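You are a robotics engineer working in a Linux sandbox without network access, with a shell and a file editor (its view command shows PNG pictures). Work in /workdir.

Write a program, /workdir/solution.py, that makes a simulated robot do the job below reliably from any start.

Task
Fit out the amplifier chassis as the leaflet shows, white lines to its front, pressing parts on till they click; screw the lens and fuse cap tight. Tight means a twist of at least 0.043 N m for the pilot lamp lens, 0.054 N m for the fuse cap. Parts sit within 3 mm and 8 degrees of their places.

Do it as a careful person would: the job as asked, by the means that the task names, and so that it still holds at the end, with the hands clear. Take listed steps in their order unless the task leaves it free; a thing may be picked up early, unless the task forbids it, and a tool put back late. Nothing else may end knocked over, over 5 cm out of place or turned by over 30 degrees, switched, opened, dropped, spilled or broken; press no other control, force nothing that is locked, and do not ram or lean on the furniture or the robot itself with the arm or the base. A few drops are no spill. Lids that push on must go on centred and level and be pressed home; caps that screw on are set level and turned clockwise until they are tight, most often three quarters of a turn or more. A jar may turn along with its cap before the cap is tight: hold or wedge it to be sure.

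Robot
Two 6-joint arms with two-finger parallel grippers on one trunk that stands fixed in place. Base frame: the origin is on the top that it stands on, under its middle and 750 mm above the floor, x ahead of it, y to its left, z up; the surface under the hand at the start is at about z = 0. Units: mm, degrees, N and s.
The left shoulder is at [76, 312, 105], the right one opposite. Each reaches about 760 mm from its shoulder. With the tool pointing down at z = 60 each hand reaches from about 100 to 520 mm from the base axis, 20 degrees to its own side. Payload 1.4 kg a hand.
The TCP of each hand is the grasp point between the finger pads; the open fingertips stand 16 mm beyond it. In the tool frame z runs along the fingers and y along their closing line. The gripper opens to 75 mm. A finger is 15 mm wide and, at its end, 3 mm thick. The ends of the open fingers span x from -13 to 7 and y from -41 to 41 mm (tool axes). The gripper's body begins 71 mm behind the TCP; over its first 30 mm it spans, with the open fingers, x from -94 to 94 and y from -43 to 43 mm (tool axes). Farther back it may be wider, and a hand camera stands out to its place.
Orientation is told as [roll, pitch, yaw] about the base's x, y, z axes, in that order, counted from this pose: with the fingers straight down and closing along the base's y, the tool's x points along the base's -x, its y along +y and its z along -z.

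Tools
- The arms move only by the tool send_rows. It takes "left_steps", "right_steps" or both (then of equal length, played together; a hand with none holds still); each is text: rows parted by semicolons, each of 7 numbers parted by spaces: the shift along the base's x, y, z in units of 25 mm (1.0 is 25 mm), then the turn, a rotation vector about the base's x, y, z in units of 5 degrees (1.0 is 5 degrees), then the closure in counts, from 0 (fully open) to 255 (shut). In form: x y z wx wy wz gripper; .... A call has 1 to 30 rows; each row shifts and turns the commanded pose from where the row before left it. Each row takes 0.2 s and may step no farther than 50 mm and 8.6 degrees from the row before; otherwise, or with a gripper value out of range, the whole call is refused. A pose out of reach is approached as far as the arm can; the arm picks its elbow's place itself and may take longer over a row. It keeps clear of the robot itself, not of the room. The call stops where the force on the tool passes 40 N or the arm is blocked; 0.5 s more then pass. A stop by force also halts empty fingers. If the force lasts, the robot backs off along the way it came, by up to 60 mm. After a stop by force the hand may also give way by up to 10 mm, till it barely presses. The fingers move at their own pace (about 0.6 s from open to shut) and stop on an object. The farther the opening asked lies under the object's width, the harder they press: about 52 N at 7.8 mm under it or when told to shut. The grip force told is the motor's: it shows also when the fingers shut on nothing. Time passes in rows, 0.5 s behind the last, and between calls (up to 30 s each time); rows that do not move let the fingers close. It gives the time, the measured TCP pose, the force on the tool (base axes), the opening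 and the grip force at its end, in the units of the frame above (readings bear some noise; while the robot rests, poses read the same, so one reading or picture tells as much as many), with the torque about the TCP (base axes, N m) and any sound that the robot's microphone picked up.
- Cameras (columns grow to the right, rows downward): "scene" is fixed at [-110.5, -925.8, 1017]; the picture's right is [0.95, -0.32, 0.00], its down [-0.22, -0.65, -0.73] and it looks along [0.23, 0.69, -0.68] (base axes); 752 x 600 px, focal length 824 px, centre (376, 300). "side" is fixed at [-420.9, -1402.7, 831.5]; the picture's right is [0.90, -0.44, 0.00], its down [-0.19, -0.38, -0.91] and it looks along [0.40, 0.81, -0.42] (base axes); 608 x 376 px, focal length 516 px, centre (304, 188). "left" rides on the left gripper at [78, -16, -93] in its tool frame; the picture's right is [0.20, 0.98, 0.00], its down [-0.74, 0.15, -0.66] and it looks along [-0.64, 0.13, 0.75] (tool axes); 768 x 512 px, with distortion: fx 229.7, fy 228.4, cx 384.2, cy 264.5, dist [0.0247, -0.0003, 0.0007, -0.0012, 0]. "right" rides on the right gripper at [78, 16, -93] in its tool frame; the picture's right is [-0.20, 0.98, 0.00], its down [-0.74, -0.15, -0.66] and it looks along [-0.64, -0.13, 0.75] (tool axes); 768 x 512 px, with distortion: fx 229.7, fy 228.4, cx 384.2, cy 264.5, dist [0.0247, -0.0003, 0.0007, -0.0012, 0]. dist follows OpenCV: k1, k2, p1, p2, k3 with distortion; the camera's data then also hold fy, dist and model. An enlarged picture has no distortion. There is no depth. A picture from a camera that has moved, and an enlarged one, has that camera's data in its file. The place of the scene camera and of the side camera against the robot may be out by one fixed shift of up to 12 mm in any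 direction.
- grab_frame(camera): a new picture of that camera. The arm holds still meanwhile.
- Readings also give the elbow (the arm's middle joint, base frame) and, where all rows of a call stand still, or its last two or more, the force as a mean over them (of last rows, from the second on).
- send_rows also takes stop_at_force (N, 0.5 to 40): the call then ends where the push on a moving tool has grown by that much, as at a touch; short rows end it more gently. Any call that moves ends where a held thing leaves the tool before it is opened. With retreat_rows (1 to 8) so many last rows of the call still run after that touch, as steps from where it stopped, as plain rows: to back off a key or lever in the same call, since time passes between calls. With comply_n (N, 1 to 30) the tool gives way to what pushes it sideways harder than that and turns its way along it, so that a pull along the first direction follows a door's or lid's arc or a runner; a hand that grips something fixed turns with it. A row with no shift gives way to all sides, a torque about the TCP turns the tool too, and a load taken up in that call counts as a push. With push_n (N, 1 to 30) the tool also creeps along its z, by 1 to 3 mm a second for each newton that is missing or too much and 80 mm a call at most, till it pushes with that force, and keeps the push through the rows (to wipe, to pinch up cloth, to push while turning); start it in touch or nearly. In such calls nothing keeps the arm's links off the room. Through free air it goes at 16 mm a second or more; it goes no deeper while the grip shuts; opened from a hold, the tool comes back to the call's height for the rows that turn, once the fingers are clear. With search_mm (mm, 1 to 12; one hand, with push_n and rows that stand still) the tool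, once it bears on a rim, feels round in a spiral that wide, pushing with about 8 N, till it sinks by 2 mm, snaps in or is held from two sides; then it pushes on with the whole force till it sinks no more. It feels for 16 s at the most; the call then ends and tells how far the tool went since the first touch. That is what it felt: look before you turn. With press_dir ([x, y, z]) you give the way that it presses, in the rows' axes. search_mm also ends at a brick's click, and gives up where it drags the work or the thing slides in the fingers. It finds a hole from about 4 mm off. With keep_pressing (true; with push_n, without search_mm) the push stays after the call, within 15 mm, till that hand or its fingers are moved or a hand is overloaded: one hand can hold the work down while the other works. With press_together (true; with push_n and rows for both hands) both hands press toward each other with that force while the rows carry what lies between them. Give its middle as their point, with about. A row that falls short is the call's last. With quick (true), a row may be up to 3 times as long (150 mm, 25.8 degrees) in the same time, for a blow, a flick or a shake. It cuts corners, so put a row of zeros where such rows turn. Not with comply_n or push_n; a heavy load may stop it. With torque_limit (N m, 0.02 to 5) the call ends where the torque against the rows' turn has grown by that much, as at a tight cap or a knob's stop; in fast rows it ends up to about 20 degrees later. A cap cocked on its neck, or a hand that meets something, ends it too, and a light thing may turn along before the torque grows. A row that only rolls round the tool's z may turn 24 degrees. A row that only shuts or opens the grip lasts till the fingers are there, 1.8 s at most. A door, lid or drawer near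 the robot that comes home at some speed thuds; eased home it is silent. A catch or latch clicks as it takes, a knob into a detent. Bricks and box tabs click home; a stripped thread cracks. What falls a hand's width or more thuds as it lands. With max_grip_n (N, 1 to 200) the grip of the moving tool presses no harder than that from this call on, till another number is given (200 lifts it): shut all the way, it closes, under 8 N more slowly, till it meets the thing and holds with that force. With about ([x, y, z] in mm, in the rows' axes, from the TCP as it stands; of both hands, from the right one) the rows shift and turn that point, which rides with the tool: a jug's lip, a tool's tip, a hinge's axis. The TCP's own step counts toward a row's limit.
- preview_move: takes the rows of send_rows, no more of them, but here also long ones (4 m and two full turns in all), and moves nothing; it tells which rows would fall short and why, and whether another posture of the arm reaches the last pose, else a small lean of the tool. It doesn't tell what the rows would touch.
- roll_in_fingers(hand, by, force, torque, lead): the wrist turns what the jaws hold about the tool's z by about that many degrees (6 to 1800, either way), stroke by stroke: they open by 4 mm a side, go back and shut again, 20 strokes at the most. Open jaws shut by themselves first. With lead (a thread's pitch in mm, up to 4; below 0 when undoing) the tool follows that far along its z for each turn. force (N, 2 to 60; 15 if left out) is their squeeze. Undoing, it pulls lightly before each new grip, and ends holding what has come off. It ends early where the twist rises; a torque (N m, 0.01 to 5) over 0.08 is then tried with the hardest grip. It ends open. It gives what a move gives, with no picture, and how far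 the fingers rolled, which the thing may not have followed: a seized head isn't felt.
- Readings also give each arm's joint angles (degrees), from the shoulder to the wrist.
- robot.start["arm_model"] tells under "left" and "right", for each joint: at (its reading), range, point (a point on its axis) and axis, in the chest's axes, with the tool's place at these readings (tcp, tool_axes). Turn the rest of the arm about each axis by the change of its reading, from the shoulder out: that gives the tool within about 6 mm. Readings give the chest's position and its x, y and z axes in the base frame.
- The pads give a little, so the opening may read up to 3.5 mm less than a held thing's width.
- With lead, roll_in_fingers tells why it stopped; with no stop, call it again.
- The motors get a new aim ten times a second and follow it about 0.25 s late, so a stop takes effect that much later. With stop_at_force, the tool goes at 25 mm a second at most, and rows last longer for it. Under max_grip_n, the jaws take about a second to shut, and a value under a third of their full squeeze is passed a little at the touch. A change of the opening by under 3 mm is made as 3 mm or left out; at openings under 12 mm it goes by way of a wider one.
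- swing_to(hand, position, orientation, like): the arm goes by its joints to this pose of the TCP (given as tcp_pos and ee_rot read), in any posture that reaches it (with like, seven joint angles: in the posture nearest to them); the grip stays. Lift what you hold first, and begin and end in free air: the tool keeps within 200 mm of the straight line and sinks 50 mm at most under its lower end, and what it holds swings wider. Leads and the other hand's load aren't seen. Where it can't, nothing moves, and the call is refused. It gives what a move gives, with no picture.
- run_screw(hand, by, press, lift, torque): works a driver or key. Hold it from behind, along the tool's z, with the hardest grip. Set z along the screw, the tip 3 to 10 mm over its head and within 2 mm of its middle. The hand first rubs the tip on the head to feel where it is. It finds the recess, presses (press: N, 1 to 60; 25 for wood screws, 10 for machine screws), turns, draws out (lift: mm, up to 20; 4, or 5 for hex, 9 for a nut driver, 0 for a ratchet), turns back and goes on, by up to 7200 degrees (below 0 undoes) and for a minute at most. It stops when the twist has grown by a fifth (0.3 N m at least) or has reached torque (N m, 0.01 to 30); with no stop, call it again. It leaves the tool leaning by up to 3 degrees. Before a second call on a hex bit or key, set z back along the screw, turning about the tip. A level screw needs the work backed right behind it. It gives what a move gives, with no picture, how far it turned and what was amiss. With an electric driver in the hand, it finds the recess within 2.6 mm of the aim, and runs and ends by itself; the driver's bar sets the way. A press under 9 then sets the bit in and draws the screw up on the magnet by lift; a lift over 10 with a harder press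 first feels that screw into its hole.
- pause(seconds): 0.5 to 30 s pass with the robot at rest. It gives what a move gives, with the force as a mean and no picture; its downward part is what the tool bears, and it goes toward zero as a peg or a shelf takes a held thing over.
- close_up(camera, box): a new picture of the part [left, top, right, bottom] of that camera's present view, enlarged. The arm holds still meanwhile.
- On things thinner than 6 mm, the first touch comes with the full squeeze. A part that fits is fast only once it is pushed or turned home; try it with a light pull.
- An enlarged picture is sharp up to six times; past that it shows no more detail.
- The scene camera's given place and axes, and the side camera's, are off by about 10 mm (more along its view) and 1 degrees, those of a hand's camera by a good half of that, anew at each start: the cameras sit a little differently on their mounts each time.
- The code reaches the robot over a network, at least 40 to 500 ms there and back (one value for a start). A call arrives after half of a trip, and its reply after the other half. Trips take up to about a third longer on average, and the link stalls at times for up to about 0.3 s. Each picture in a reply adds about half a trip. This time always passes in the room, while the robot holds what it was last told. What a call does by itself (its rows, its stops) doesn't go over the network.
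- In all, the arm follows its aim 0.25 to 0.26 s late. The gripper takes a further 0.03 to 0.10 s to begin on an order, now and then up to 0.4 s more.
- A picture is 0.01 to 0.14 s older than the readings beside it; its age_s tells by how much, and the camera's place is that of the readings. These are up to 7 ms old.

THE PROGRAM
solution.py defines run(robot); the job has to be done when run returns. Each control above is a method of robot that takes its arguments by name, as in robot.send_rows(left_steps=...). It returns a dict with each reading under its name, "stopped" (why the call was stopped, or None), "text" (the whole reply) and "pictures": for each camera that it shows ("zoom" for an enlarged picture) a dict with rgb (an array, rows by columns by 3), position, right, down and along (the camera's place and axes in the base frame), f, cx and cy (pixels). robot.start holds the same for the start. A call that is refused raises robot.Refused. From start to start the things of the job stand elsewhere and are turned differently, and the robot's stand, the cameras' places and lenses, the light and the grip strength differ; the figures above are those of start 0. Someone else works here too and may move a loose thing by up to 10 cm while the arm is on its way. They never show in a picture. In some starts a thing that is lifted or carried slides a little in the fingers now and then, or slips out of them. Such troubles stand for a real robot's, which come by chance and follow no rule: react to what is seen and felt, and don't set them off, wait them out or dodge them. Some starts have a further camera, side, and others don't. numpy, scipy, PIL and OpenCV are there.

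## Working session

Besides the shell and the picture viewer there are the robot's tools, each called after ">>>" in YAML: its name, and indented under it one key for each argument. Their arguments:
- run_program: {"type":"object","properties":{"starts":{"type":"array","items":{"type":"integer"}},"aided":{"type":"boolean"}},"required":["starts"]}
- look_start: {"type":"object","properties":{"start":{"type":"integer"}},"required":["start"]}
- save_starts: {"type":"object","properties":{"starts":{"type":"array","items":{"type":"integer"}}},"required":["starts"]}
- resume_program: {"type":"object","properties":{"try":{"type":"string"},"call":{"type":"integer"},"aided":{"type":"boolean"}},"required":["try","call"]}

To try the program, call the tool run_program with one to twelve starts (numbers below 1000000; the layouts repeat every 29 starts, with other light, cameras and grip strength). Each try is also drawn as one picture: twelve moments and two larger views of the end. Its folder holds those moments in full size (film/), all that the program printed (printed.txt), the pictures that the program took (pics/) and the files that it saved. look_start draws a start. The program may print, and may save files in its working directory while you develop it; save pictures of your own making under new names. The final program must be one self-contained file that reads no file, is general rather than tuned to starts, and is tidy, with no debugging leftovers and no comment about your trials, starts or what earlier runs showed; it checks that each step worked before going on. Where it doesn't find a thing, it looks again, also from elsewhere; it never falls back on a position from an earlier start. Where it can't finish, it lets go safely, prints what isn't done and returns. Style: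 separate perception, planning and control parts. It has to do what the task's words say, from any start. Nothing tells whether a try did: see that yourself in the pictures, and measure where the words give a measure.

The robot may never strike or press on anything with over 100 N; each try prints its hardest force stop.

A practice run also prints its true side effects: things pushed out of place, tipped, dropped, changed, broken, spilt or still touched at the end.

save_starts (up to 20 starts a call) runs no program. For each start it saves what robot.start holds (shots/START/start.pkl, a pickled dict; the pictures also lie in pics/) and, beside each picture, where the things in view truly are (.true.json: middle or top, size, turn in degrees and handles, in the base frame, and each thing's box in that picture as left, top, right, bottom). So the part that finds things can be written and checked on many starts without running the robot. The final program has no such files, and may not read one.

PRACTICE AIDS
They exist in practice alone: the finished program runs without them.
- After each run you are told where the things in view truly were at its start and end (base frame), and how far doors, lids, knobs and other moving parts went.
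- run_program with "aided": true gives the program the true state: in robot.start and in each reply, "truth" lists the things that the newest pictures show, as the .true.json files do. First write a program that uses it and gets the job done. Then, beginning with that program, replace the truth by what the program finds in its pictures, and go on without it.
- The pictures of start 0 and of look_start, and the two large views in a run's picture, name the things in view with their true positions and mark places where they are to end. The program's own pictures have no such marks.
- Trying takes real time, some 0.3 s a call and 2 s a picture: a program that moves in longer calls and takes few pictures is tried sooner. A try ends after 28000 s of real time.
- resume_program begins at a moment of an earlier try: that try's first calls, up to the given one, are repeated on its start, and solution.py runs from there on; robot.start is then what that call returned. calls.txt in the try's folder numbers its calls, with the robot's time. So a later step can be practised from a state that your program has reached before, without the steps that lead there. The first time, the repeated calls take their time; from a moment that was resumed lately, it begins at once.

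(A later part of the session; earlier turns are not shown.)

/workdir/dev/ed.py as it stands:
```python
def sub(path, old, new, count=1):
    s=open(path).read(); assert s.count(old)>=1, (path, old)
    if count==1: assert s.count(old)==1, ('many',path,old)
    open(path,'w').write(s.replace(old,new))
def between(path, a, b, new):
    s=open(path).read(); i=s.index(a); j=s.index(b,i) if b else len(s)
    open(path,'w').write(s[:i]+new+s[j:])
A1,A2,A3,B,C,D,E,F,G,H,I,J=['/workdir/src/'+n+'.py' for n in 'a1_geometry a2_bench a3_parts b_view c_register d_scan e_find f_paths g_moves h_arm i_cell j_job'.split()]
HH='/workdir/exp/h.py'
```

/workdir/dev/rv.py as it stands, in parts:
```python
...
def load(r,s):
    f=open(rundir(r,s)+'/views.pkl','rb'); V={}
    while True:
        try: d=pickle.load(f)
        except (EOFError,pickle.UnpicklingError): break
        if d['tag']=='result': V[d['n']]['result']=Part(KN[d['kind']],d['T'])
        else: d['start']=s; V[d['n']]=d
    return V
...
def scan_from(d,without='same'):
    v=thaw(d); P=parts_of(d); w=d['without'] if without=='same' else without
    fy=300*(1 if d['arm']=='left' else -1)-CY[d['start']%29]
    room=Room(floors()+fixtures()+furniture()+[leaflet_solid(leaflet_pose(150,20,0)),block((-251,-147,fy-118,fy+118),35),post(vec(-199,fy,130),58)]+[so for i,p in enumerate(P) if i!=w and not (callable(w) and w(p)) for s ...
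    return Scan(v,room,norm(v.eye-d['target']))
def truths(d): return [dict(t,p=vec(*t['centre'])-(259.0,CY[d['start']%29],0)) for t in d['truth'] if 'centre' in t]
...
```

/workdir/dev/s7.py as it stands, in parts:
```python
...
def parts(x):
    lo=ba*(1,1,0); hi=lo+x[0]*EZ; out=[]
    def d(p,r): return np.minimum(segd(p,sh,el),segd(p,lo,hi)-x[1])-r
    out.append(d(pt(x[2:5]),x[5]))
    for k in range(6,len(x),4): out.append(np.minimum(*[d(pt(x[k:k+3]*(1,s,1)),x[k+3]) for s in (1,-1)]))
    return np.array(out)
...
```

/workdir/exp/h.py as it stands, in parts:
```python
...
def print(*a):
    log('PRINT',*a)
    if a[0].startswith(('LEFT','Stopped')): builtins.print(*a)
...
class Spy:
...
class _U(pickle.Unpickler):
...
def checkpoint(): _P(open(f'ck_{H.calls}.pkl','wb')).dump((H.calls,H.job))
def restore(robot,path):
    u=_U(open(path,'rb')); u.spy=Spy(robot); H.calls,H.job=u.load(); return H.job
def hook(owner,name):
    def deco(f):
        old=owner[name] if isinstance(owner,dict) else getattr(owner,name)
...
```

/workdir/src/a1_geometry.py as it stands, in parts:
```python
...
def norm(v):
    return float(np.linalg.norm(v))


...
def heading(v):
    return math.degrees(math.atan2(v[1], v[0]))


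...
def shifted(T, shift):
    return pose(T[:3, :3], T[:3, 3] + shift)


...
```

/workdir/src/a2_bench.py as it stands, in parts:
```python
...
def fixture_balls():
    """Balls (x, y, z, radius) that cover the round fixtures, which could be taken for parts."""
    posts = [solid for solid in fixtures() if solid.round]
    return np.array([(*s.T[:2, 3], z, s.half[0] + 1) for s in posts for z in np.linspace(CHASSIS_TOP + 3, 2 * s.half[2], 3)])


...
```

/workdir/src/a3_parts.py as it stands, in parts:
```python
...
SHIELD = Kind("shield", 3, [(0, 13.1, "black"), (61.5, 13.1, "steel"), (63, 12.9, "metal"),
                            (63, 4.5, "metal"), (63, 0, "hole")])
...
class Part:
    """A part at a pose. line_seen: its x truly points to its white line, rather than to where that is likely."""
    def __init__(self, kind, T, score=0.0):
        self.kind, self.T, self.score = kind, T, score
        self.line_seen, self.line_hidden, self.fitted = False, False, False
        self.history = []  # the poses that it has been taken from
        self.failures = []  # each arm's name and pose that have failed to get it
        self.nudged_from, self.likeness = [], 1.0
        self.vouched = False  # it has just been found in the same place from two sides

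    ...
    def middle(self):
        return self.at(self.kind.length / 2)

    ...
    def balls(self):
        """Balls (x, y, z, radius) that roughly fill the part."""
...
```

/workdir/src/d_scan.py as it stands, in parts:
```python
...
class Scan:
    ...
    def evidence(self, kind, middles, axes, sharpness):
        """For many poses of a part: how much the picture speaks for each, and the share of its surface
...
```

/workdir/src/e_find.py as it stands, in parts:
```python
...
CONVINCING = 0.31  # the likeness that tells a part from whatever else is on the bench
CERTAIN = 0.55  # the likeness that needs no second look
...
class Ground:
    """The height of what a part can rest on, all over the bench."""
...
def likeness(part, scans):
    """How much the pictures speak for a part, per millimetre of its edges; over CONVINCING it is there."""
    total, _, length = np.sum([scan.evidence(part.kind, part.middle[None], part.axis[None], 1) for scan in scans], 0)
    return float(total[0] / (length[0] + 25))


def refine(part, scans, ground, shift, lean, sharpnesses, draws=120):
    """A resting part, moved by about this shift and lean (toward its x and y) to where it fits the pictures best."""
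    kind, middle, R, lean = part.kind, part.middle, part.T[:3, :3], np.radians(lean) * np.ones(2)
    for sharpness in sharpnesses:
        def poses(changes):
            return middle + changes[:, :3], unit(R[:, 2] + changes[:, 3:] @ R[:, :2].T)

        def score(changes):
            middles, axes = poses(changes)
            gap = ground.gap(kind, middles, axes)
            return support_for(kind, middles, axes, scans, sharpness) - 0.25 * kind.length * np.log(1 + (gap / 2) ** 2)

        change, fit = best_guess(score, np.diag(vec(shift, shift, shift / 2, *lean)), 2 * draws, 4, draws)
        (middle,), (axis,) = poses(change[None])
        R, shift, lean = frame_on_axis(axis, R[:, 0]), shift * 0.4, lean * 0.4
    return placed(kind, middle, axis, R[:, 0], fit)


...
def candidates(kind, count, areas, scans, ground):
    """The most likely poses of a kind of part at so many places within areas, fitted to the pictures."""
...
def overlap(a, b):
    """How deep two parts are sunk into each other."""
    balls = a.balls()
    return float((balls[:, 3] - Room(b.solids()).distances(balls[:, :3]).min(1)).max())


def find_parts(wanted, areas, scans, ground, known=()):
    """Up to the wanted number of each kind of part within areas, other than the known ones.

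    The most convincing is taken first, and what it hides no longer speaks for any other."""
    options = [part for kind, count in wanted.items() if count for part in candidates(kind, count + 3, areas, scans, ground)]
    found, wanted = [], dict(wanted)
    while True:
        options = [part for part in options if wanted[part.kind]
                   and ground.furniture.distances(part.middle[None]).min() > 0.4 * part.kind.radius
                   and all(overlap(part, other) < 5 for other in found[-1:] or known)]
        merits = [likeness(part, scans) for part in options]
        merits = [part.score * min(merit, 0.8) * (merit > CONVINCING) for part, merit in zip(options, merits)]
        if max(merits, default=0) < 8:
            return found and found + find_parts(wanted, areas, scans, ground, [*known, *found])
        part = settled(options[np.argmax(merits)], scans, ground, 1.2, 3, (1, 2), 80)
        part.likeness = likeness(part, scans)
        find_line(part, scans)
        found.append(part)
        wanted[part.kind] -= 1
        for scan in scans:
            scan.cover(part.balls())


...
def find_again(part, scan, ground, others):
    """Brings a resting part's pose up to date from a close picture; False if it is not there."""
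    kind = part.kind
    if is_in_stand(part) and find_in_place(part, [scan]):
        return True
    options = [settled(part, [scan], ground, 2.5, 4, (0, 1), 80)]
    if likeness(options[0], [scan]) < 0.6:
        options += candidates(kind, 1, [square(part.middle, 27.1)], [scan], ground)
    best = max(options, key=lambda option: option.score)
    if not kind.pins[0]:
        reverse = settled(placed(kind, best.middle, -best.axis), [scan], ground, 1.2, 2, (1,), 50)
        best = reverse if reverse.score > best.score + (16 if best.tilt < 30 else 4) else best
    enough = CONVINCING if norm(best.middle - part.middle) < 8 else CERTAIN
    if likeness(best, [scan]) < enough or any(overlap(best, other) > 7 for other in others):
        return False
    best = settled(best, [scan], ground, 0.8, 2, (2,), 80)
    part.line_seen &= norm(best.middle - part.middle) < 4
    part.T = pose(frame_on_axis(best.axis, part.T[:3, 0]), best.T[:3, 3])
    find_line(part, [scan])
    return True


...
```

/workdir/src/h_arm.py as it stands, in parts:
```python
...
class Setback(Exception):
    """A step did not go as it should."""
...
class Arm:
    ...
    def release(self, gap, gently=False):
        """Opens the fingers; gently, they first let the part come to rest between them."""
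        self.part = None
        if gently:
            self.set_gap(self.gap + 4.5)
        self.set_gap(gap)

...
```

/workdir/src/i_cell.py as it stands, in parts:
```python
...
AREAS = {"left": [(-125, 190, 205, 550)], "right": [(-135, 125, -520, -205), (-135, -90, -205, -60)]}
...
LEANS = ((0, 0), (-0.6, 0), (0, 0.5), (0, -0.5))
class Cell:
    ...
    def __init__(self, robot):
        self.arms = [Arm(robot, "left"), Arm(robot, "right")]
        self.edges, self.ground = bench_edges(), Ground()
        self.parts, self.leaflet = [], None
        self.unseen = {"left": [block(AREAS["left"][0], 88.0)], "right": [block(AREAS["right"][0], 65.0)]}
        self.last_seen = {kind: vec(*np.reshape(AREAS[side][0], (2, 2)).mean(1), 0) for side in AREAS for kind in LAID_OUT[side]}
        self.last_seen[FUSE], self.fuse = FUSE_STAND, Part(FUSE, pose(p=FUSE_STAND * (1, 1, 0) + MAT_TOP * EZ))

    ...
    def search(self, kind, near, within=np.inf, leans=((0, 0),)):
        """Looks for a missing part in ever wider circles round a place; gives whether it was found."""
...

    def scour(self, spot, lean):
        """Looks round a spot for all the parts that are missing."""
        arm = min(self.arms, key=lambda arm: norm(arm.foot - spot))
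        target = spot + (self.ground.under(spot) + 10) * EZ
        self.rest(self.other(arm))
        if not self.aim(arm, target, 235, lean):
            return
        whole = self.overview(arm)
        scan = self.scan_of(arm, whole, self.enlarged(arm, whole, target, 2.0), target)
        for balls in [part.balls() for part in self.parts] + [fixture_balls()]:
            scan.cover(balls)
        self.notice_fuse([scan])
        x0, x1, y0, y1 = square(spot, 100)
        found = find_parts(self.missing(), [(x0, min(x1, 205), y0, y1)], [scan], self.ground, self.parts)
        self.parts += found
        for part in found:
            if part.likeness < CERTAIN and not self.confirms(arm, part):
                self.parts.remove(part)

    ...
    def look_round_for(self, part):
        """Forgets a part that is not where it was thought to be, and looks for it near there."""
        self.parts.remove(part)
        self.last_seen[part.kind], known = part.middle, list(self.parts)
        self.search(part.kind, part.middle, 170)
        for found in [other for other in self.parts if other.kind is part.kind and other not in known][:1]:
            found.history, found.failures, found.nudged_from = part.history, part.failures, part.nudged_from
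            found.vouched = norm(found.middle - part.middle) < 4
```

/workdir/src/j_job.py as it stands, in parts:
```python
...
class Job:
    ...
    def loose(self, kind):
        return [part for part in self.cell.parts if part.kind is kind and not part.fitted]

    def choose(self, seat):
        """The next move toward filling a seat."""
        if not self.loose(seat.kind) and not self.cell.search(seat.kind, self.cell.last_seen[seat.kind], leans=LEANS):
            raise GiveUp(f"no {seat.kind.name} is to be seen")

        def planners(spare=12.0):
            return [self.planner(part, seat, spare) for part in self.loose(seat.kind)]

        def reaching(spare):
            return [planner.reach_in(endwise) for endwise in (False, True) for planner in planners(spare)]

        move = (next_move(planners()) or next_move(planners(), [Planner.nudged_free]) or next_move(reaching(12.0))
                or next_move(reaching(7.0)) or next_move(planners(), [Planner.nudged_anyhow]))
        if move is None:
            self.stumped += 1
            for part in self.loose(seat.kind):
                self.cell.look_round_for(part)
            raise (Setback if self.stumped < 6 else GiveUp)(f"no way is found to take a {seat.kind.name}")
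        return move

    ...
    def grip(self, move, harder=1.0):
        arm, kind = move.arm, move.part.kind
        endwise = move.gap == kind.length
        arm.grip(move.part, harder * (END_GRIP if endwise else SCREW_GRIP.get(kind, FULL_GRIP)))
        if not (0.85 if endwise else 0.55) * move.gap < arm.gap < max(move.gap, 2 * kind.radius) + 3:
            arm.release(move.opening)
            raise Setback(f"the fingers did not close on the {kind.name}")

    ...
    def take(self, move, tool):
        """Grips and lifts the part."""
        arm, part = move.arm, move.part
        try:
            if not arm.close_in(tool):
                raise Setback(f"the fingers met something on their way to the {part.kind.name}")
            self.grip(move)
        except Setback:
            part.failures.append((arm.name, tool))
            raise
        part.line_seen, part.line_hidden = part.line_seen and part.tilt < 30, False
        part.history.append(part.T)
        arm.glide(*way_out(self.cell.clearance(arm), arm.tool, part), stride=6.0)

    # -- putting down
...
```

```bash
cd /workdir; sleep 20; cat /tmp/p7.txt; cat src/d_scan.py; cat dev/rv.py
```

```text
[165.7 441.4  17. ] 103
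   ways [(np.float64(15.137057778672613), 10), (inf, 0), (np.float64(15.26336821619344), 25), (np.float64(21.60470463558696), 5)]
   30.8 [  3.4 -14.7   0. ] tip [153.5 495.2  11.9] z [ 0.7  0.4 -0.6] y [-0.6 -0.1 -0.8] 0.0 [175.9 397.2  18.9] 77.9s
[167.3 434.5  17. ] 103
   ways [(np.float64(15.922080411533674), 10), (inf, 0), (np.float64(15.560371727152537), 35), (np.float64(23.22353651194282), 5)]
   36.0 [  2.6 -11.5   0. ] tip [170.8 481.9  20.5] z [ 0.7 -0.4 -0.6] y [-0.2  0.7 -0.7] 0.0 [177.3 390.7  18.9] 81.1s
[168.8 428.   17. ] 103
   ways [(np.float64(16.57730911637076), 10), (inf, 0), (np.float64(16.903178553555147), 46), (np.float64(24.47956083745297), 5)]
   35.3 [-6.3 27.3  0. ] tip [180.2 375.6  14.2] z [ 0.5  0.4 -0.8] y [0.8 0.1 0.6] 0.0 [173.7 406.8  18.9] 54.8s
[165.1 444.1  17. ] 103
   ways [(np.float64(14.945407906517893), 10), (np.float64(38.69259226934949), 5), (np.float64(14.328889501394686), 25), (np.float64(36.210660108096235), 5)]
   62.5 None tip [161.2 477.1  13. ] z [ 0.4 -0.  -0.9] y [-0.9 -0.2 -0.4] 28.4 [-31.8 350.8  26.6] 6.8s


# ======================================================================================
# Perception: how well a part in a given pose explains a picture
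# ======================================================================================

# Mean and spread of warmth (log red/blue), greenness and log brightness; then the share of
# places where what lies behind or round it shows instead.
COLOURS = {
    "mat": ((-0.33, 0.04, 4.3), (0.09, 0.04, 0.7), 0), "table": ((0.16, 0.03, 4.8), (0.11, 0.04, 0.65), 0),
    "wood": ((0.62, 0.08, 4.4), (0.2, 0.05, 0.7), 0), "strip": ((0.9, -0.4, 3.8), (0.3, 0.15, 0.6), 0),
    "steel": ((0.05, 0.02, 4.6), (0.13, 0.04, 0.65), 0.3), "metal": ((0.1, 0.02, 4.9), (0.12, 0.04, 0.5), 0.1),
    "black": ((0.12, 0.02, 3.4), (0.11, 0.05, 0.4), 0.03), "hole": ((0.0, 0.02, 3.1), (0.2, 0.05, 0.5), 0.2),
    "anode": ((0.06, 0.02, 4.3), (0.11, 0.04, 0.4), 0.05), "mica": ((0.12, 0.02, 4.8), (0.13, 0.04, 0.45), 0.2),
    "mirror": ((0.1, 0.02, 4.3), (0.25, 0.05, 0.7), 0.4), "pins": ((0.1, 0.02, 4.2), (0.15, 0.05, 0.6), 0.4),
    "red": ((1.25, -0.55, 3.9), (0.3, 0.16, 0.5), 0.02), "blue": ((-1.05, -0.2, 4.1), (0.3, 0.1, 0.55), 0.02),
    "amber": ((1.35, 0.08, 4.3), (0.35, 0.12, 0.5), 0.02), "cream": ((0.27, 0.04, 4.9), (0.12, 0.04, 0.5), 0.05),
    "glass": ((0.08, 0.02, 4.6), (0.15, 0.04, 0.5), 0.4)}
MATERIALS = list(COLOURS)


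class Probes:
    """Points on a kind of part, in axes that turn with the viewer: x toward it, z along the part.

    Patches tell the colour that is to be expected, edges a line along their tangent. Their weights,
    area and length as seen, are tabled by the angle between the part's axis and the viewer."""

    STEP = 5.0

    def __init__(self, kind):
        self.heights = np.array([0.0] + [h + 1e-3 * i for i, (h, _, _) in enumerate(kind.outline)])
        self.radii = np.array([0.0] + [r for _, r, _ in kind.outline])
        angles = np.radians(np.arange(0, 181, self.STEP))
        self.ways = np.column_stack([np.sin(angles), 0 * angles, np.cos(angles)])
        patches, edges = [], []
        corners = [(0.0, 0.0, None)] + kind.outline
        for (h0, r0, _), (h1, r1, material) in zip(corners[:-1], corners[1:]):
            length = math.hypot(h1 - h0, r1 - r0)
            count = math.ceil(length / 7)
            for t in (np.arange(count) + 0.5) / count:
                h, r = h0 + t * (h1 - h0), r0 + t * (r1 - r0)
                for u in map(level, range(18, 360, 36)):
                    normal = (u * (h1 - h0) - EZ * (r1 - r0)) / length
                    patches.append((r * u + h * EZ, normal, 0.63 * r * length / count, MATERIALS.index(material)))
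            edges += self._sides(h0, r0, h1, r1, 1.0, {"pins": (1, 0.5, 0), "glass": ()}.get(material, (1,)))
            if r1 > 0 and material not in ("pins", "glass") and length > 1.5:
                edges += self._rim(h1, r1, 1.0)
        if kind.glass:
            low, high, r = kind.glass
            edges += self._sides(low, r, high, r, 0.6, (1,)) + self._rim(low, r, 0.4)
        points, normals, areas, materials = map(np.array, zip(*patches))
        weights = np.maximum(self.ways @ normals.T, 0) * areas * self._visible(points)
        used = weights.max(0) > 1
        self.patches, self.patch_weights, self.materials = self._padded(points[used]), weights[:, used].astype(np.float32), materials[used]
        points, tangents, lengths = map(np.array, zip(*edges))
        weights = np.sqrt(1.0001 - (self.ways @ tangents.T) ** 2) * lengths * self._visible(points)
        self.edges, self.edge_weights, self.tangents = self._padded(points), weights.astype(np.float32), tangents.astype(np.float32)

    @staticmethod
    def _padded(points):
        return np.column_stack([points, np.ones(len(points))]).astype(np.float32)

    @staticmethod
    def _rim(h, r, strength):
        count = 8 if r < 7 else 14
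        return [(r * u + h * EZ, cross(EZ, u), strength * 2 * math.pi * r / count) for u in map(level, np.arange(count) * 360 / count)]

    @staticmethod
    def _sides(h0, r0, h1, r1, strength, shares):
        if h1 - h0 < 2 or r0 - r1 > h1 - h0:
            return []
        count = math.ceil((h1 - h0) / 6)
        outs = {(math.sqrt(1 - s * s), sign * s, 0) for s in shares for sign in (1, -1)}
        return [((r0 + t * (r1 - r0)) * vec(*u) + (h0 + t * (h1 - h0)) * EZ, unit((r1 - r0) * vec(*u) + (h1 - h0) * EZ), strength * (h1 - h0) / count)
                for t in (np.arange(count) + 0.5) / count for u in sorted(outs)]

    def _visible(self, points):
        steps = np.geomspace(0.6, 90, 50)[:, None, None]
        seen = []
        for way in self.ways:
            p = points + steps * way
            seen.append(np.all(np.hypot(p[..., 0], p[..., 1]) > np.interp(p[..., 2], self.heights, self.radii, -1, -1) - 0.3, 0))
        return np.array(seen)


probes_of = functools.lru_cache(maxsize=None)(Probes)


def thin_edges(view):
    """One pixel wide edges, as the cosine and sine of twice their direction, fading where they are weak."""
    smooth = np.log(view.blurred(1.1) + 14.0)
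    gx, gy = (cv2.Sobel(smooth, -1, dx, 1 - dx, scale=0.125) for dx in (1, 0))
    mean = np.full((1, 3), 1 / 3, np.float32)
    a, b = cv2.transform(gy * gy - gx * gx, mean), cv2.transform(-2 * gx * gy, mean)
    power = np.hypot(a, b) + 1e-9
    nx, ny = cv2.polarToCart(None, cv2.phase(-a, -b) / 2)
    x, y = np.meshgrid(np.arange(view.width, dtype=np.float32), np.arange(view.height, dtype=np.float32))
    beside = np.maximum(*[cv2.remap(power, x + s * nx, y + s * ny, cv2.INTER_LINEAR) for s in (1, -1)])
    strength = (power > beside) * np.clip(np.log(power / 0.012 ** 2) / 3.2, 0, 1) / power
    return a * strength, b * strength


class Scan:
    """A picture made ready for finding parts at about a distance, against the room that is known."""

    CELL = 4
    BLURS = (2.4, 1.0, 0.4)

    def __init__(self, view, room, distance):
        self.view, self.scale = view, view.f[0] / distance
        self.size = (view.width // self.CELL, view.height // self.CELL)
        grid = (np.stack(np.meshgrid(*map(np.arange, self.size)), -1).reshape(-1, 2) + 0.5) * self.CELL
        solid, depth = (a.reshape(self.size[::-1]) for a in room.cast(view.eye, view.rays(grid)))
        self.behind = np.array([MATERIALS.index(s.material) if s.material in COLOURS else -1 for s in room.solids])[solid]
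        self.depth = depth.astype(np.float32)
        self.free = np.pad(np.ones(np.subtract(self.size[::-1], 2), np.float32), 1)
        self.cover(view.hand, 0.8)
        self.colour_maps = self._colour_maps()
        self.edge_maps = self._edge_maps()

    def cover(self, balls, spare=0.0):
        """Leaves out what these balls (x, y, z, radius) hide."""
        view = self.view
        c = apply(inv(view.T), balls[:, :3])
        for centre, ahead, radius in zip(view.pixels_of(c), c, balls[:, 3]):
            if ahead[2] > 0.5 * norm(ahead) > radius:
                size = (radius + spare) * view.f[0] * norm(ahead) / ahead[2] ** 2
                cv2.circle(self.free, tuple(int(v) for v in centre / self.CELL), round(size / self.CELL), 0, -1)

    def _colour_maps(self):
        """For each material, how much better it explains each place than the room behind does."""
        r, g, b = np.log(cv2.resize(self.view.rgb, self.size, interpolation=cv2.INTER_AREA).astype(np.float32) + 8).transpose(2, 0, 1)
        colour = np.stack([r - b, g - (r + b) / 2, (r + g + b) / 3], -1)
        mat = (self.behind == 0) & (self.free > 0) & (colour[..., 0] < -0.12)
        if mat.sum() > 500:
            colour[..., :2] -= np.clip(np.median(colour[mat], 0) - COLOURS["mat"][0], -0.12, 0.12)[:2]
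        odds = np.array([(1 + np.sum(((colour - np.float32(mean)) / np.float32(spread)) ** 2, -1) / 5) ** -4 / np.prod(spread)
                         for mean, spread, _ in COLOURS.values()])
        room = np.take_along_axis(odds, np.maximum(self.behind, 0)[None], 0)[0]
        room = np.where(self.behind < 0, 0.5 * odds[MATERIALS.index("table")] + 0.3 * odds[MATERIALS.index("black")] + 6, room) + 0.5
        shares = np.float32([share for _, _, share in COLOURS.values()])[:, None, None]
        return (np.clip(np.log((1 - shares) * (odds + 0.5) / room + shares), -2.5, 2.5) * self.free).astype(np.float32).reshape(-1, self.size[0])

    def _edge_maps(self):
        free = cv2.resize(self.free, (self.view.width, self.view.height))
        a, b = thin_edges(self.view)
        thin, maps = cv2.merge([a * free, b * free]), []
        for blur in self.BLURS:
            sigma = max(0.9, blur * self.scale)
            shrink = 2 ** int(min(2, math.log2(max(1, sigma / 1.2))))
            small = cv2.resize(thin, None, fx=1 / shrink, fy=1 / shrink, interpolation=cv2.INTER_AREA)
            field = cv2.GaussianBlur(small, (0, 0), sigma / shrink) * (2.5 * sigma)
            field /= np.maximum(1, np.hypot(field[..., :1], field[..., 1:]) ** 0.7)
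            maps.append((shrink, field))
        return maps

    def _look(self, points, frames, slack=6.0):
        """The pixels of probes, their own directions, and whether nothing known hides them by more than slack."""
        c = points @ frames
        n = c[..., :2] / np.maximum(c[..., 2:], 5)
        pixels = n * np.float32(self.view.f) + np.float32(self.view.centre)
        cells = np.clip(pixels / self.CELL - 0.5, 0, np.float32(self.size) - 1)
        reach = c[..., 2] * np.sqrt(1 + n[..., 0] ** 2 + n[..., 1] ** 2)
        seen = cv2.remap(self.free, cells, None, cv2.INTER_NEAREST) * (cv2.remap(self.depth, cells, None, cv2.INTER_NEAREST) > reach - slack)
        return pixels, cells, n, seen

    def worth(self, spots):
        """How well the picture shows what is round each spot; zero if it does not."""
        seen = self.whiteness(spots[:, None] + 25 * np.array([EX, -EX, EY, -EY, 0 * EX]))[1]
        return seen[:, 4] * seen.mean(1) ** 3 * unit(self.view.eye - spots)[:, 2] / np.linalg.norm(self.view.eye - spots, axis=1)

    def evidence(self, kind, middles, axes, sharpness):
        """For many poses of a part: how much the picture speaks for each, and the share of its surface
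        and the length of its edges that are in sight."""
        probes, view = probes_of(kind), self.view
        toward = unit(view.eye - middles)
        row = np.rint(np.degrees(np.arccos(np.clip(np.sum(axes * toward, 1), -1, 1))) / probes.STEP).astype(int)
        side = unit(np.cross(axes, toward + 1e-6 * EX))
        frames = np.float32(np.stack([np.cross(side, axes), side, axes, middles - axes * kind.length / 2 - view.eye], 1) @ view.T[:3, :3])
        slack = min(6.0, 0.7 * kind.radius)
        _, cells, _, seen = self._look(probes.patches, frames, slack)
        cells[..., 1] += probes.materials * self.size[1]
        weights = probes.patch_weights[row]
        colours = np.sum(cv2.remap(self.colour_maps, cells, None, cv2.INTER_LINEAR) * seen * weights, 1)
        shown = np.sum(seen * weights, 1) / weights.sum(1)
        pixels, _, n, seen = self._look(probes.edges, frames, slack)
        t = probes.tangents @ frames[:, :3]
        dx, dy = t[..., 0] - n[..., 0] * t[..., 2], t[..., 1] - n[..., 1] * t[..., 2]
        shrink, field = self.edge_maps[sharpness]
        found = cv2.remap(field, pixels / shrink - 0.5, None, cv2.INTER_LINEAR)
        along = (found[..., 0] * (dx * dx - dy * dy) + found[..., 1] * 2 * dx * dy) / (dx * dx + dy * dy + 1e-6)
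        lengths = seen * probes.edge_weights[row]
        lines = np.sum((along - (0.3, 0.22, 0.15)[sharpness]) * lengths, 1)
        return lines + (0.08, 0.06, 0.03)[sharpness] * max(1.0, 9 / kind.radius) * colours, shown, lengths.sum(1)

    def whiteness(self, points):
        """The logarithm of the weakest colour at points, and whether they are in sight."""
        local = np.float32(apply(inv(self.view.T), points.reshape(len(points), -1, 3)))
        pixels, _, _, seen = self._look(local, np.eye(3, dtype=np.float32))
        white = np.log(self.view.sample(pixels, self.view.rgb).min(-1) + 10.0)
        return white.reshape(points.shape[:-1]), seen.reshape(points.shape[:-1])
exec(open('/workdir/dev/lib.py').read())
KN={k.name:k for k in KINDS}
def rundir(r,s): return f'/workdir/runs/{r:03d}_start{s}'
@functools.lru_cache(maxsize=2)
def load(r,s):
    f=open(rundir(r,s)+'/views.pkl','rb'); V={}
    while True:
        try: d=pickle.load(f)
        except (EOFError,pickle.UnpicklingError): break
        if d['tag']=='result': V[d['n']]['result']=Part(KN[d['kind']],d['T'])
        else: d['start']=s; V[d['n']]=d
    return V
def parts_of(d):
    P=[]
    for n,T,l,f in d['parts']:
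        p=Part(KN[n],T); p.line_seen,p.fitted=l,f; P.append(p)
    return P
def scan_from(d,without='same'):
    v=thaw(d); P=parts_of(d); w=d['without'] if without=='same' else without
    fy=300*(1 if d['arm']=='left' else -1)-CY[d['start']%29]
    room=Room(floors()+fixtures()+furniture()+[leaflet_solid(leaflet_pose(150,20,0)),block((-251,-147,fy-118,fy+118),35),post(vec(-199,fy,130),58)]+[so for i,p in enumerate(P) if i!=w and not (callable(w) and w(p)) for so in p.solids()])
    return Scan(v,room,norm(v.eye-d['target']))
def truths(d): return [dict(t,p=vec(*t['centre'])-(259.0,CY[d['start']%29],0)) for t in d['truth'] if 'centre' in t]
def label(im,s,c=(0,255,255)): cv2.putText(im,str(s),(2,12),0,0.42,c); return im
def sheet(ims,cols,path):
    h,w=ims[0].shape[:2]; ims=[cv2.resize(i,(w,h)) for i in ims]; ims+= [np.zeros_like(ims[0])]*(-len(ims)%cols)
    cv2.imwrite(path,np.vstack([np.hstack(ims[i:i+cols]) for i in range(0,len(ims),cols)]))
R27=[147,148,149,152,153,155,156,157,159,163,164,165]
```

```bash
cd /workdir; cat > dev/t81.py <<'E'
exec(open('/workdir/dev/rv.py').read())
def three(p,scans):
    sh=np.outer([0,1,-1],p.axis*(1,1,0))*p.kind.length
    total,_,length=np.sum([s.evidence(p.kind,p.middle+sh,np.tile(p.axis,(3,1)),1) for s in scans],0)
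    return (total/(length+25)).round(2)
V=load(30,221); ns=[n for n in V if V[n]['call']<=82 and V[n]['arm']=='right']
scans=[scan_from(V[n]) for n in ns]; g=Ground()
for p in candidates(SHIELD,9,AREAS['right'],scans,g): print(p.middle.round(),round(p.tilt),round(heading(p.axis)),round(p.score),three(p,scans))
print('again in 221')
rows=[]
for s in (221,205,206,207,210,211,213):
    V=load(30,s)
    for n,d in V.items():
        p=d.get('result')
        if p is not None and p.tilt>70 and p.middle[2]<45:
            r=three(p,[scan_from(d)]); t=min([norm(x['p']-p.middle) for x in truths(d)]+[99])
            if max(r[1:])>0.02 or t>5: print(s,n,p.kind.name,p.middle.round(),r,round(t))
E
timeout 550 python dev/t81.py
```

```text
[  81. -335.   40.] 0 0 143 [0.66 0.66 0.66]
[  81. -387.   41.] 0 0 121 [0.62 0.62 0.62]
[ 109. -457.   16.] 83 -130 93 [ 0.42 -0.31 -0.22]
[ 109. -457.   16.] 95 51 72 [ 0.37 -0.45 -0.25]
[ -88. -473.   13.] 90 0 108 [ 0.4   0.18 -0.08]
[ -60. -381.   22.] 90 -179 16 [ 0.07 -0.51 -0.63]
[ -26. -473.   13.] 90 180 64 [ 0.25  0.25 -0.08]
[  -9. -319.   22.] 90 141 30 [ 0.11 -0.38 -0.58]
[  85. -368.   23.] 90 -84 15 [ 0.07 -0.4  -0.32]
again in 221
221 58 shield [ -88. -473.   13.] [ 0.17  0.05 -0.27] 99
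221 60 shield [ -24. -474.   16.] [0.39 0.12 0.04] 96
221 61 shield [ -25. -476.   14.] [0.35 0.23 0.06] 98
221 62 shield [ -28. -478.   17.] [ 0.28 -0.08 -0.01] 99
221 63 shield [ -26. -472.   13.] [ 0.47  0.39 -0.03] 94
221 64 shield [ -29. -478.   18.] [ 0.34 -0.37 -0.15] 99
221 65 shield [ -29. -478.   18.] [-0.31 -0.45 -0.35] 99
221 67 shield [ -30. -481.   20.] [ 0.3  -0.19 -0.04] 99
221 68 shield [ -30. -481.   20.] [-0.15 -0.39 -0.41] 99
221 69 shield [ -30. -481.   20.] [-0.28 -0.54 -0.31] 99
221 71 shield [ -24. -475.   16.] [ 0.   -0.11 -0.13] 96
221 72 shield [ -23. -471.   16.] [ 0.52 -0.04 -0.35] 93
221 73 shield [ -28. -477.   18.] [ 0.38  0.05 -0.12] 98
221 74 shield [ -28. -477.   18.] [-0.12 -0.5  -0.24] 98
221 76 shield [ -24. -475.   16.] [ 0.03 -0.09 -0.11] 96
221 77 shield [ -23. -471.   16.] [ 0.49 -0.06 -0.27] 93
221 78 shield [ -28. -477.   17.] [ 0.39  0.14 -0.1 ] 98
221 79 shield [ -26. -483.   15.] [0.32 0.26 0.04] 99
221 80 shield [ -27. -476.   15.] [ 0.38  0.36 -0.03] 98
221 81 shield [ -29. -478.   19.] [ 0.37 -0.44 -0.12] 99
221 82 shield [ -29. -478.   19.] [-0.09 -0.5  -0.39] 99
221 84 shield [ -23. -475.   17.] [ 0.01 -0.03 -0.03] 97
221 85 shield [ -22. -471.   17.] [0.5  0.05 0.02] 93
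221 86 shield [ -22. -471.   17.] [-0.19 -0.17 -0.32] 93
221 88 shield [ -91. -475.   16.] [ 0.37  0.25 -0.17] 99
221 89 shield [ -88. -476.   13.] [ 0.31  0.35 -0.15] 99
221 90 shield [ -88. -476.   13.] [ 0.13 -0.22 -0.21] 99
221 92 shield [ -24. -482.   17.] [0.41 0.16 0.04] 99
221 93 shield [ -28. -478.   17.] [ 0.36  0.17 -0.25] 99
221 94 shield [ -30. -479.   21.] [ 0.39 -0.36 -0.14] 99
221 95 shield [ -30. -479.   21.] [-0.46 -0.56 -0.33] 99
221 97 shield [ -25. -474.   16.] [ 0.03 -0.06 -0.13] 96
221 98 shield [ -22. -470.   17.] [ 0.47 -0.06 -0.05] 92
221 99 shield [ -22. -470.   17.] [-0.44 -0.57 -0.27] 92
221 101 shield [ -24. -481.   16.] [ 0.02  0.09 -0.16] 99
221 102 shield [ -24. -481.   16.] [-0.15 -0.06 -0.46] 99
221 104 shield [ -30. -475.   19.] [ 0.33 -0.39 -0.27] 96
221 105 shield [ -30. -475.   19.] [-0.42 -0.54 -0.35] 96
221 107 shield [ -86. -474.   16.] [-0.27 -0.29 -0.26] 99
221 108 shield [ -92. -470.   18.] [ 0.42 -0.16 -0.09] 99
221 109 shield [ -90. -476.   16.] [ 0.39  0.23 -0.21] 99
205 33 preamp tube [-51. 395.  20.] [-0.47 -0.52 -0.38] 57
205 35 preamp tube [ 15. 437.  19.] [ 0.61 -0.22  0.12] 3
205 62 shield [ -53. -286.   22.] [ 1.57  0.12 -0.17] 1
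206 25 power tube [-161.  462.   15.] [ 0.41 -0.43 -0.28] 5
206 59 preamp tube [ 19. 404.  19.] [ 0.58 -0.24 -0.41] 5
206 68 preamp tube [ 25. 399.  20.] [ 0.47 -0.24  0.04] 3
206 78 shield [  91. -460.   21.] [ 0.64 -0.23  0.13] 1
206 87 shield [-79. 325.  40.] [1.48 0.09 0.21] 1
207 28 rectifier [-22. 433.  41.] [ 1.05  0.44 -0.39] 1
207 72 shield [  45. -387.   22.] [0.93 0.03 0.04] 1
207 78 shield [  42. -409.   38.] [1.46 0.21 0.28] 3
207 79 shield [  40. -411.   21.] [0.93 0.09 0.19] 3
213 86 shield [ -26. -359.   22.] [-0.72 -0.76 -0.49] 58
213 90 shield [  27. -501.   29.] [ 0.37 -0.03  0.1 ] 2
213 113 red knob [ -50. -241.   21.] [ 0.58 -0.14  0.09] 4
213 114 red knob [ -50. -244.   19.] [ 0.6  -0.25  0.03] 1
```

```bash
cd /workdir; grep -nE "TAKE|PRINT|again|searched|grip moved|replan" runs/030_start221/log.txt | sed -n '/shield/,$p' | cut -c1-170 | sed -n 12,60p
```

```text
235: 412   747  TAKE right ROLL c3.3 [-87.8 -472.9 12.8] t90 lean63 h37 gap0 tool40>40 to [-119.3 -483.7 12.8] t90
236: 416   762   again #58 cam0.4 False moved 0.0 like 0.17 shield [ -87.8 -472.9 12.8] t90.0
238: 422   769   again #60 cam0.3 True moved 4.7 like 0.40 shield [ -23.5 -474.4 15.8] t84.4
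239: 422   769  searched True ['shield [ -23.5 -474.4 15.8] t84.4']
240: 422   769   replan
241: 422   769  TAKE right park c40.5 [-23.5 -474.4 15.8] t84 lean105 h31 gap26 tool25>15 to [55. -363.5 22.1] t90
242: 425   775   again #61 unplaced cam0.0 True moved 3.2 like 0.36 shield [ -25. -476.3 13.7] t90.0
244: 429   782   grip moved [0.1 0.7 -0.6] foot[6.5 -476.1 13.7] t90.0 F[0.3 -0.2 0.6] Mz0.00 gap0.0 g41 aim[-1.1 -0.7 -0.4]
246: 430   783 PRINT shield: the fingers did not close on the shield
249: 432   787  TAKE right park c46.1 [-25. -476.3 13.7] t90 lean90 h6 gap26 tool15>0 to [55. -363.5 22.1] t90
250: 435   791   again #62 unplaced cam0.0 True moved 4.8 like 0.28 shield [ -27.5 -478.4 17.3] t97.2
252: 439   798   grip moved [0. -0.1 0.1] foot[3.7 -479.4 21.3] t97.2 F[-0.2 -0.6 0.2] Mz-0.03 gap0.0 g41 aim[0.8 -0.8 0.5]
254: 440   799 PRINT shield: the fingers did not close on the shield
257: 442   804  TAKE right park c46.4 [-27.5 -478.4 17.3] t97 lean105 h3 gap26 tool30>15 to [55. -363.5 22.1] t90
258: 445   808   again #63 unplaced cam0.0 True moved 7.4 like 0.49 shield [ -26. -472.2 13.4] t90.0
259: 445   808   replan
260: 445   808  TAKE right park c49.7 [-26. -472.2 13.4] t90 lean105 h59 gap26 tool21>15 to [55. -363.5 22.1] t90
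261: 448   814   again #64 cam0.2 True moved 7.8 like 0.35 shield [ -28.7 -477.7 18.4] t101.0
262: 448   814   replan
263: 448   814  TAKE right park c45.2 [-28.7 -477.7 18.4] t101 lean90 h6 gap26 tool45>0 to [55. -363.5 22.1] t90
264: 451   821   again #65 unplaced cam0.0 False moved 0.0 like -0.31 shield [ -28.7 -477.7 18.4] t101.0
266: 457   830   again #67 cam0.2 True moved 7.5 like 0.30 shield [ -30.1 -480.7 19.6] t106.6
267: 457   830  searched True ['shield [ -30.1 -480.7 19.6] t106.6']
268: 457   830   replan
269: 457   830  TAKE right park c46.0 [-30.1 -480.7 19.6] t107 lean105 h10 gap26 tool44>15 to [10. -363.5 22.1] t90
270: 460   836   again #68 unplaced cam0.0 False moved 0.0 like -0.16 shield [ -30.1 -480.7 19.6] t106.6
271: 464   843   grip moved [-0.5 -0.5 -0.5] foot[0.1 -479.9 28.6] t106.6 F[0.5 0.3 -0.2] Mz0.02 gap0.0 g41 aim[-0.3 0.6 0.9]
273: 465   845 PRINT shield: the fingers did not close on the shield
276: 467   849  TAKE right park c47.4 [-30.1 -480.7 19.6] t107 lean78 h15 gap26 tool53>12 to [55. -363.5 22.1] t90
277: 470   857   again #69 unplaced cam0.0 False moved 0.0 like -0.28 shield [ -30.1 -480.7 19.6] t106.6
279: 476   866   again #71 cam0.1 False moved 0.0 like 0.00 shield [ -24.5 -474.7 16. ] t84.7
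280: 479   870   again #72 cam0.2 True moved 4.0 like 0.53 shield [ -23. -471. 15.9] t84.9
281: 479   870  searched True ['shield [ -23. -471. 15.9] t84.9']
282: 479   870   replan
283: 479   870  TAKE right park c49.0 [-23. -471. 15.9] t85 lean105 h59 gap26 tool25>15 to [55. -363.5 22.1] t90
284: 482   877   again #73 cam0.0 True moved 7.7 like 0.39 shield [ -27.8 -476.7 17.8] t99.1
285: 482   877   replan
286: 482   877  TAKE right park c51.8 [-27.8 -476.7 17.8] t99 lean90 h34 gap26 tool31>0 to [10. -363.5 22.1] t90
287: 485   882   again #74 unplaced cam0.0 False moved 0.0 like -0.14 shield [ -27.8 -476.7 17.8] t99.1
289: 491   891   again #76 cam0.1 False moved 0.0 like 0.04 shield [ -24.3 -474.5 15.9] t84.5
290: 494   895   again #77 cam0.2 True moved 3.9 like 0.50 shield [ -23.2 -470.8 16.2] t84.7
291: 494   895  searched True ['shield [ -23.2 -470.8 16.2] t84.7']
292: 494   895   replan
293: 494   895  TAKE right park c49.3 [-23.2 -470.8 16.2] t85 lean105 h60 gap26 tool25>15 to [55. -363.5 22.1] t90
294: 497   901   again #78 cam0.1 True moved 7.5 like 0.39 shield [ -27.8 -476.6 17.3] t98.1
295: 497   901   replan
296: 497   901  TAKE right park c50.6 [-27.8 -476.6 17.3] t98 lean105 h3 gap26 tool30>15 to [55. -363.5 22.1] t90
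297: 500   906   again #79 unplaced cam0.0 True moved 6.8 like 0.32 shield [ -26.3 -482.6 14.5] t92.1
300: 505   914   grip moved [0.6 -0.1 -4. ] foot[5.2 -483.1 15.7] t92.1 F[0.9 -0.4 1.1] Mz0.01 gap0.0 g41 aim[-0.5 -0.1 1.2]
```

```bash
cd /workdir; cat > /tmp/e.py <<'E'
exec(open('/workdir/dev/ed.py').read())
sub(E,'''def refine(part,''','''def echo(part, scans):
    """The likeness that a lying part also has one length farther on, as it has along any plain strip."""
    shifts = [way * part.kind.length * part.axis for way in (1, -1) if part.tilt > 70]
    return max([0.0] + [likeness(Part(part.kind, shifted(part.T, shift)), scans) for shift in shifts])


def refine(part,''')
sub(E,"merits = [part.score * min(merit, 0.8) * (merit > CONVINCING) for part, merit in zip(options, merits)]",
 "merits = [part.score * min(merit - echo(part, scans), 0.8) if merit > CONVINCING else 0 for part, merit in zip(options, merits)]")
sub(E,'''    if likeness(best, [scan]) < enough or any(overlap(best, other) > 7 for other in others):
        return False
''','''    merit = likeness(best, [scan])
    if merit < enough or any(overlap(best, other) > 7 for other in others):
        return False
    part.likeness = max(part.likeness, merit)
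''')
sub(A3,"        self.nudged_from, self.likeness = [], 1.0\n","        self.nudged_from = []\n        self.likeness, self.doubts = 1.0, 0  # how well it has shown at best, and how often it has not been there\n")
sub(I,"        self.parts, self.leaflet = [], None\n","        self.parts, self.mirages, self.leaflet = [], [], None\n")
sub(I,"for balls in [part.balls() for part in self.parts] + [fixture_balls()]:","for balls in [part.balls() for part in self.parts + self.mirages] + [fixture_balls()]:")
sub(I,"    def scour(self, spot, lean):",'''    def find_missing(self, kind):
        """Searches the whole bench for a part. Mirages get a new chance only if it is nowhere else."""
        if self.mirages and self.search(kind, self.last_seen[kind]):
            return True
        self.mirages = []
        return self.search(kind, self.last_seen[kind], leans=LEANS)

    def forget_mirages(self):
        """Sets aside what has never shown clearly, and has more than once not been there."""
        for part in [part for part in self.parts if part.doubts >= 3 and part.likeness < CERTAIN and not part.history]:
            self.parts.remove(part)
            self.mirages.append(part)

    def scour(self, spot, lean):''')
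sub(I,"            found.vouched = norm(found.middle - part.middle) < 4\n","            found.vouched = norm(found.middle - part.middle) < 4\n            found.doubts = part.doubts + (not found.vouched)\n")
sub(J,"        if not self.loose(seat.kind) and not self.cell.search(seat.kind, self.cell.last_seen[seat.kind], leans=LEANS):","        self.cell.forget_mirages()\n        if not self.loose(seat.kind) and not self.cell.find_missing(seat.kind):")
sub(J,'''            arm.release(move.opening)
            raise Setback(f"the fingers did not close''','''            move.part.doubts += 2 * (arm.gap < 2)
            arm.release(move.opening)
            raise Setback(f"the fingers did not close''')
sub(HH,"def restore(robot,path):\n    u=_U(open(path,'rb')); u.spy=Spy(robot); H.calls,H.job=u.load(); return H.job","def restore(robot,path):\n    u=_U(open(path,'rb')); u.spy=Spy(robot); H.calls,H.job=u.load(); H.job.cell.__dict__.setdefault('mirages',[])\n    for p in H.job.cell.parts: p.__dict__.setdefault('doubts',0)\n    return H.job")
E
python /tmp/e.py; grep -n "restore" exp/x*.py | head; cat exp/x4.py | head -30; cat dev/fake.py | head -60
```

```text
SUBSETS=None
PICK=[0,4,10,12,13,11]
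def zig(angle,width,amp=7.5,n=27):
    return [amp*(abs((i+2)%8-4)/2-1)*level(angle)+width*(2*i/(n-1)-1)*level(angle+90) for i in range(n)]
@hook(Job,'slip_past')
def _(old,job,arm,tool_at,rim,doubt):
    H.loud=False; base=heading(arm.tool[:3,0]); res={}
    for trial in range(15):
        method=trial%3; off=2.5*level(72*(trial//3)+20)
        at=lambda h: shifted(tool_at(h),off)
        arm.glide(at(rim+3),stride=4.0); arm.settle(at(rim+3)); arm.glide(at(rim-7),stride=3.5); touch=arm.part.T[2,3]; got='F'
        if trial==0: top=touch
        top=max(top,touch)
        if touch<top-2.5: got=0
        else:
            for k in range(4):
                if method==0:
                    inner,outer=RINGS[k]
                    arm.glide(*[shifted(at(touch-2.5),r*level(45*i)) for i,r in enumerate(np.linspace(inner,outer,24))],at(touch-2.5),at(touch-7),stride=6.0)
                else:
                    a,w=((0,2.8),(90,3.6),(45,4.2),(135,4.2))[k]
                    arm.rub([shifted(at(touch),z) for z in zig(base+a,w,(7.5,9)[method-1])]+[at(touch)],(1.5,3.0)[method-1])
                log('    rub',method,k,st(arm))
                if arm.part.T[2,3]<touch-2.7: got=k+1; break
        res.setdefault(method,[]).append(got); log('  TRIAL',method,off,f'touch {touch:.1f}',got,st(arm))
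        arm.glide(tool_at(arm.part.T[2,3]),tool_at(rim+6),stride=4.0)
        if arm.part.T[2,3]<rim: arm.glide(tool_at(rim+20),stride=4.0)
        if arm.part.T[2,3]<rim: log('STUCK'); break
    builtins.print(arm.part.kind.name,arm.name,res); raise SystemExit
def run(robot):
import sys
ARGS=sys.argv[1:]; sys.argv=['x']
exec(open('/workdir/dev/p1.py').read().split("if __name__")[0])
import traceback
class Fake:
    class Refused(Exception): pass
    def __init__(s,st):
        s.start=st; s.t=0; s.calls=0; s.pics=0
        s.cmd={n:pose_from_reading(st[n+'_tcp_pos'],st[n+'_ee_rot']) for n in('left','right')}; s.at=dict(s.cmd); s.gap={n:75.0 for n in s.cmd}; s.turn=0; s.worst=(99,''); s.snapped=set()
    def reply(s,stopped=None,text=''):
        r={'stopped':stopped,'text':text}; s.calls+=1
        for n,T in s.at.items():
            r[n+'_tcp_pos']=T[:3,3]; r[n+'_ee_rot']=Rotation.from_matrix(T[:3,:3]@TOOL_DOWN.T).as_euler('xyz',degrees=True); r[n+'_finger_gap']=s.gap[n]; r[n+'_joint angles']=[0]*7
        return r
    def pause(s,seconds): s.t+=seconds; return s.reply()
    def send_rows(s,left_steps=None,right_steps=None,torque_limit=None,max_grip_n=None):
        n='left' if left_steps else 'right'; arm=next(a for a in s.job.cell.arms if a.name==n); text=''; s.t+=0.6
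        rows=[vec(*r.split()) for r in (left_steps or right_steps).split(';')]; assert len(rows)<=30
        for r in rows:
            if not np.isfinite(r).all(): raise ValueError('nan row')
            if norm(r[:3])>2 or norm(r[3:6])*5>8.6: print('   REFUSED',r); raise s.Refused('row too long')
        for r in rows:
            s.t+=0.2; C=s.cmd[n]=pose(rot(r[3:6]*5)@s.cmd[n][:3,:3],s.cmd[n][:3,3]+25*r[:3]); q=arm.kinematics.inverse(C)
            if np.isnan(q).any(): print('   NAN pose',n,C[:3,3],arm.q); continue
            want=75*(1-r[6]/255)
            if want>s.gap[n] or r[6]<255: s.gap[n]=want
            elif not arm.part: s.gap[n]=s.move.gap if s.move else 0
            pressing=False
            if arm.part:
                seat=s.job.seats[0]
                if getattr(s,'pressing',None) is not None:
                    pressing=True; text='heard: snap'; s.snapped.add(arm.part); continue
                P=Part(arm.part.kind,arm.model.tool(q,arm.play)@arm.held)
                if arm.part in s.snapped: continue
                g=P.T[2,3]-seat.home-0.8 if norm((P.T[:3,3]-seat.place)[:2])<9 else s.job.cell.ground.gap(P.kind,P.middle[None],P.axis[None])[0]+0.0
                if g<0 and (g>-16 or norm((P.T[:3,3]-seat.place)[:2])<9): C=shifted(C,-g*EZ)
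                if torque_limit:
                    s.turn-=r[5]*5
                    if s.turn>1100: s.cmd[n]=s.at[n]; return s.reply('the torque grew')
            if arm.kinematics.margin(q)<-0.5: print('   LIMIT',n,q)
            s.at[n]=C
            if s.watch:
                cl=Clearance(arm.model,Room(s.job.cell.things(arm,arm.part or s.move and s.move.part)+s.job.cell.other(arm).solids()),s.gap[n]); q=arm.kinematics.inverse(C); c=cl.of_arm(q)
                if c<s.worst[0]:
                    (sh,el,wr,ro),T=arm.model.chain(q); P=np.concatenate([apply(T,cl.balls[:,:3]),np.linspace(el,wr,7),[(wr+ro)/2]]); d=cl.room.distances(P)-np.r_[cl.balls[:,3],[38]*8][:,None]; i,k=np.unravel_index(d.argmin(),d.shape)
                    s.worst=(round(c,1),s.job.seats[0].name,[f.name for f in traceback.extract_stack()[-6:-2]],round(d.min(),1),cl.balls[i].round() if i<len(cl.balls) else i-len(cl.balls),cl.room.solids[k].T[:3,3].round(),cl.room.solids[k].half.round(),q.round())
        return s.reply(None,text)
def go(S):
    fa,parts=setup_truth(S); st=pickle.load(open(f'/workdir/shots/{S}/start.pkl','rb')); R=Fake(st); job=R.job=Job(R); R.watch=False; R.move=None
    rnd=np.random.default_rng(S); g=globals()
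    def survey(cell,arm):
        arm.model.x=fa[cell.arms.index(arm)].model.x; cell.parts=parts; cell.unseen[arm.name]=[]; cell.rest(arm); R.watch=arm.name=='right'
    Cell.survey=survey
    def look(cell,arm,part): R.pics+=2
    Cell.look_at=look; Cell.look_in_hand=lambda c,a:look(c,a,None)
    Cell.search=lambda *a,**k: print('   search') or False
    def again(part,scan,ground,others):
        if part.kind.line and not part.line_seen and part.tilt<30 and rnd.random()<0.5:
            part.T=part.T@pose(rot(EZ*rnd.normal(0,30))); part.line_seen=True
        return True
```

```bash
cd /workdir; cat > /tmp/e.py <<'E'
exec(open('/workdir/dev/ed.py').read())
sub(I,"part.likeness < CERTAIN and not part.history]","part.likeness < CERTAIN]")
sub(J,"        part.history.append(part.T)\n","        part.history.append(part.T)\n        part.likeness, part.doubts = 1.0, 0\n")
E
python /tmp/e.py; for s in 205 206 207 210 211 213 214 215 217 225; do echo == $s; grep -E "PRINT" runs/030_start$s/log.txt | cut -c1-200; done
```

```text
== 205
 878  1591 PRINT LEFT [] cpu 137 mem 345 real 3770
== 206
 130   206 PRINT power tube: the power tube has left the fingers
 523   887 PRINT shield: a pose is out of the left arm's reach
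 528   897 PRINT shield: the left arm finds no clear path
 533   907 PRINT shield: the left arm finds no clear path
 970  1757 PRINT LEFT [] cpu 166 mem 342 real 4296
== 207
 209   354 PRINT rectifier: the rectifier has left the fingers
 928  1680 PRINT LEFT [] cpu 151 mem 324 real 3948
== 210
 781  1634 PRINT red knob: the red knob has left the fingers
 954  1976 PRINT LEFT [] cpu 148 mem 346 real 4735
== 211
 881  1397 PRINT LEFT [] cpu 139 mem 345 real 3522
== 213
1107  2020 PRINT LEFT [] cpu 174 mem 339 real 4566
== 214
 147   241 PRINT rectifier: the rectifier has slid in the fingers
 918  1602 PRINT LEFT [] cpu 149 mem 335 real 3856
== 215
 697  1095 PRINT black knob: the fingers met something on their way to the black knob
 819  1267 PRINT LEFT [] cpu 124 mem 344 real 3380
== 217
 271   500 PRINT preamp tube: the fingers did not close on the preamp tube
 970  1926 PRINT LEFT [] cpu 147 mem 345 real 4469
== 225
 806  1321 PRINT black knob: the black knob has slid in the fingers
 926  1490 PRINT LEFT [] cpu 141 mem 341 real 3825
```

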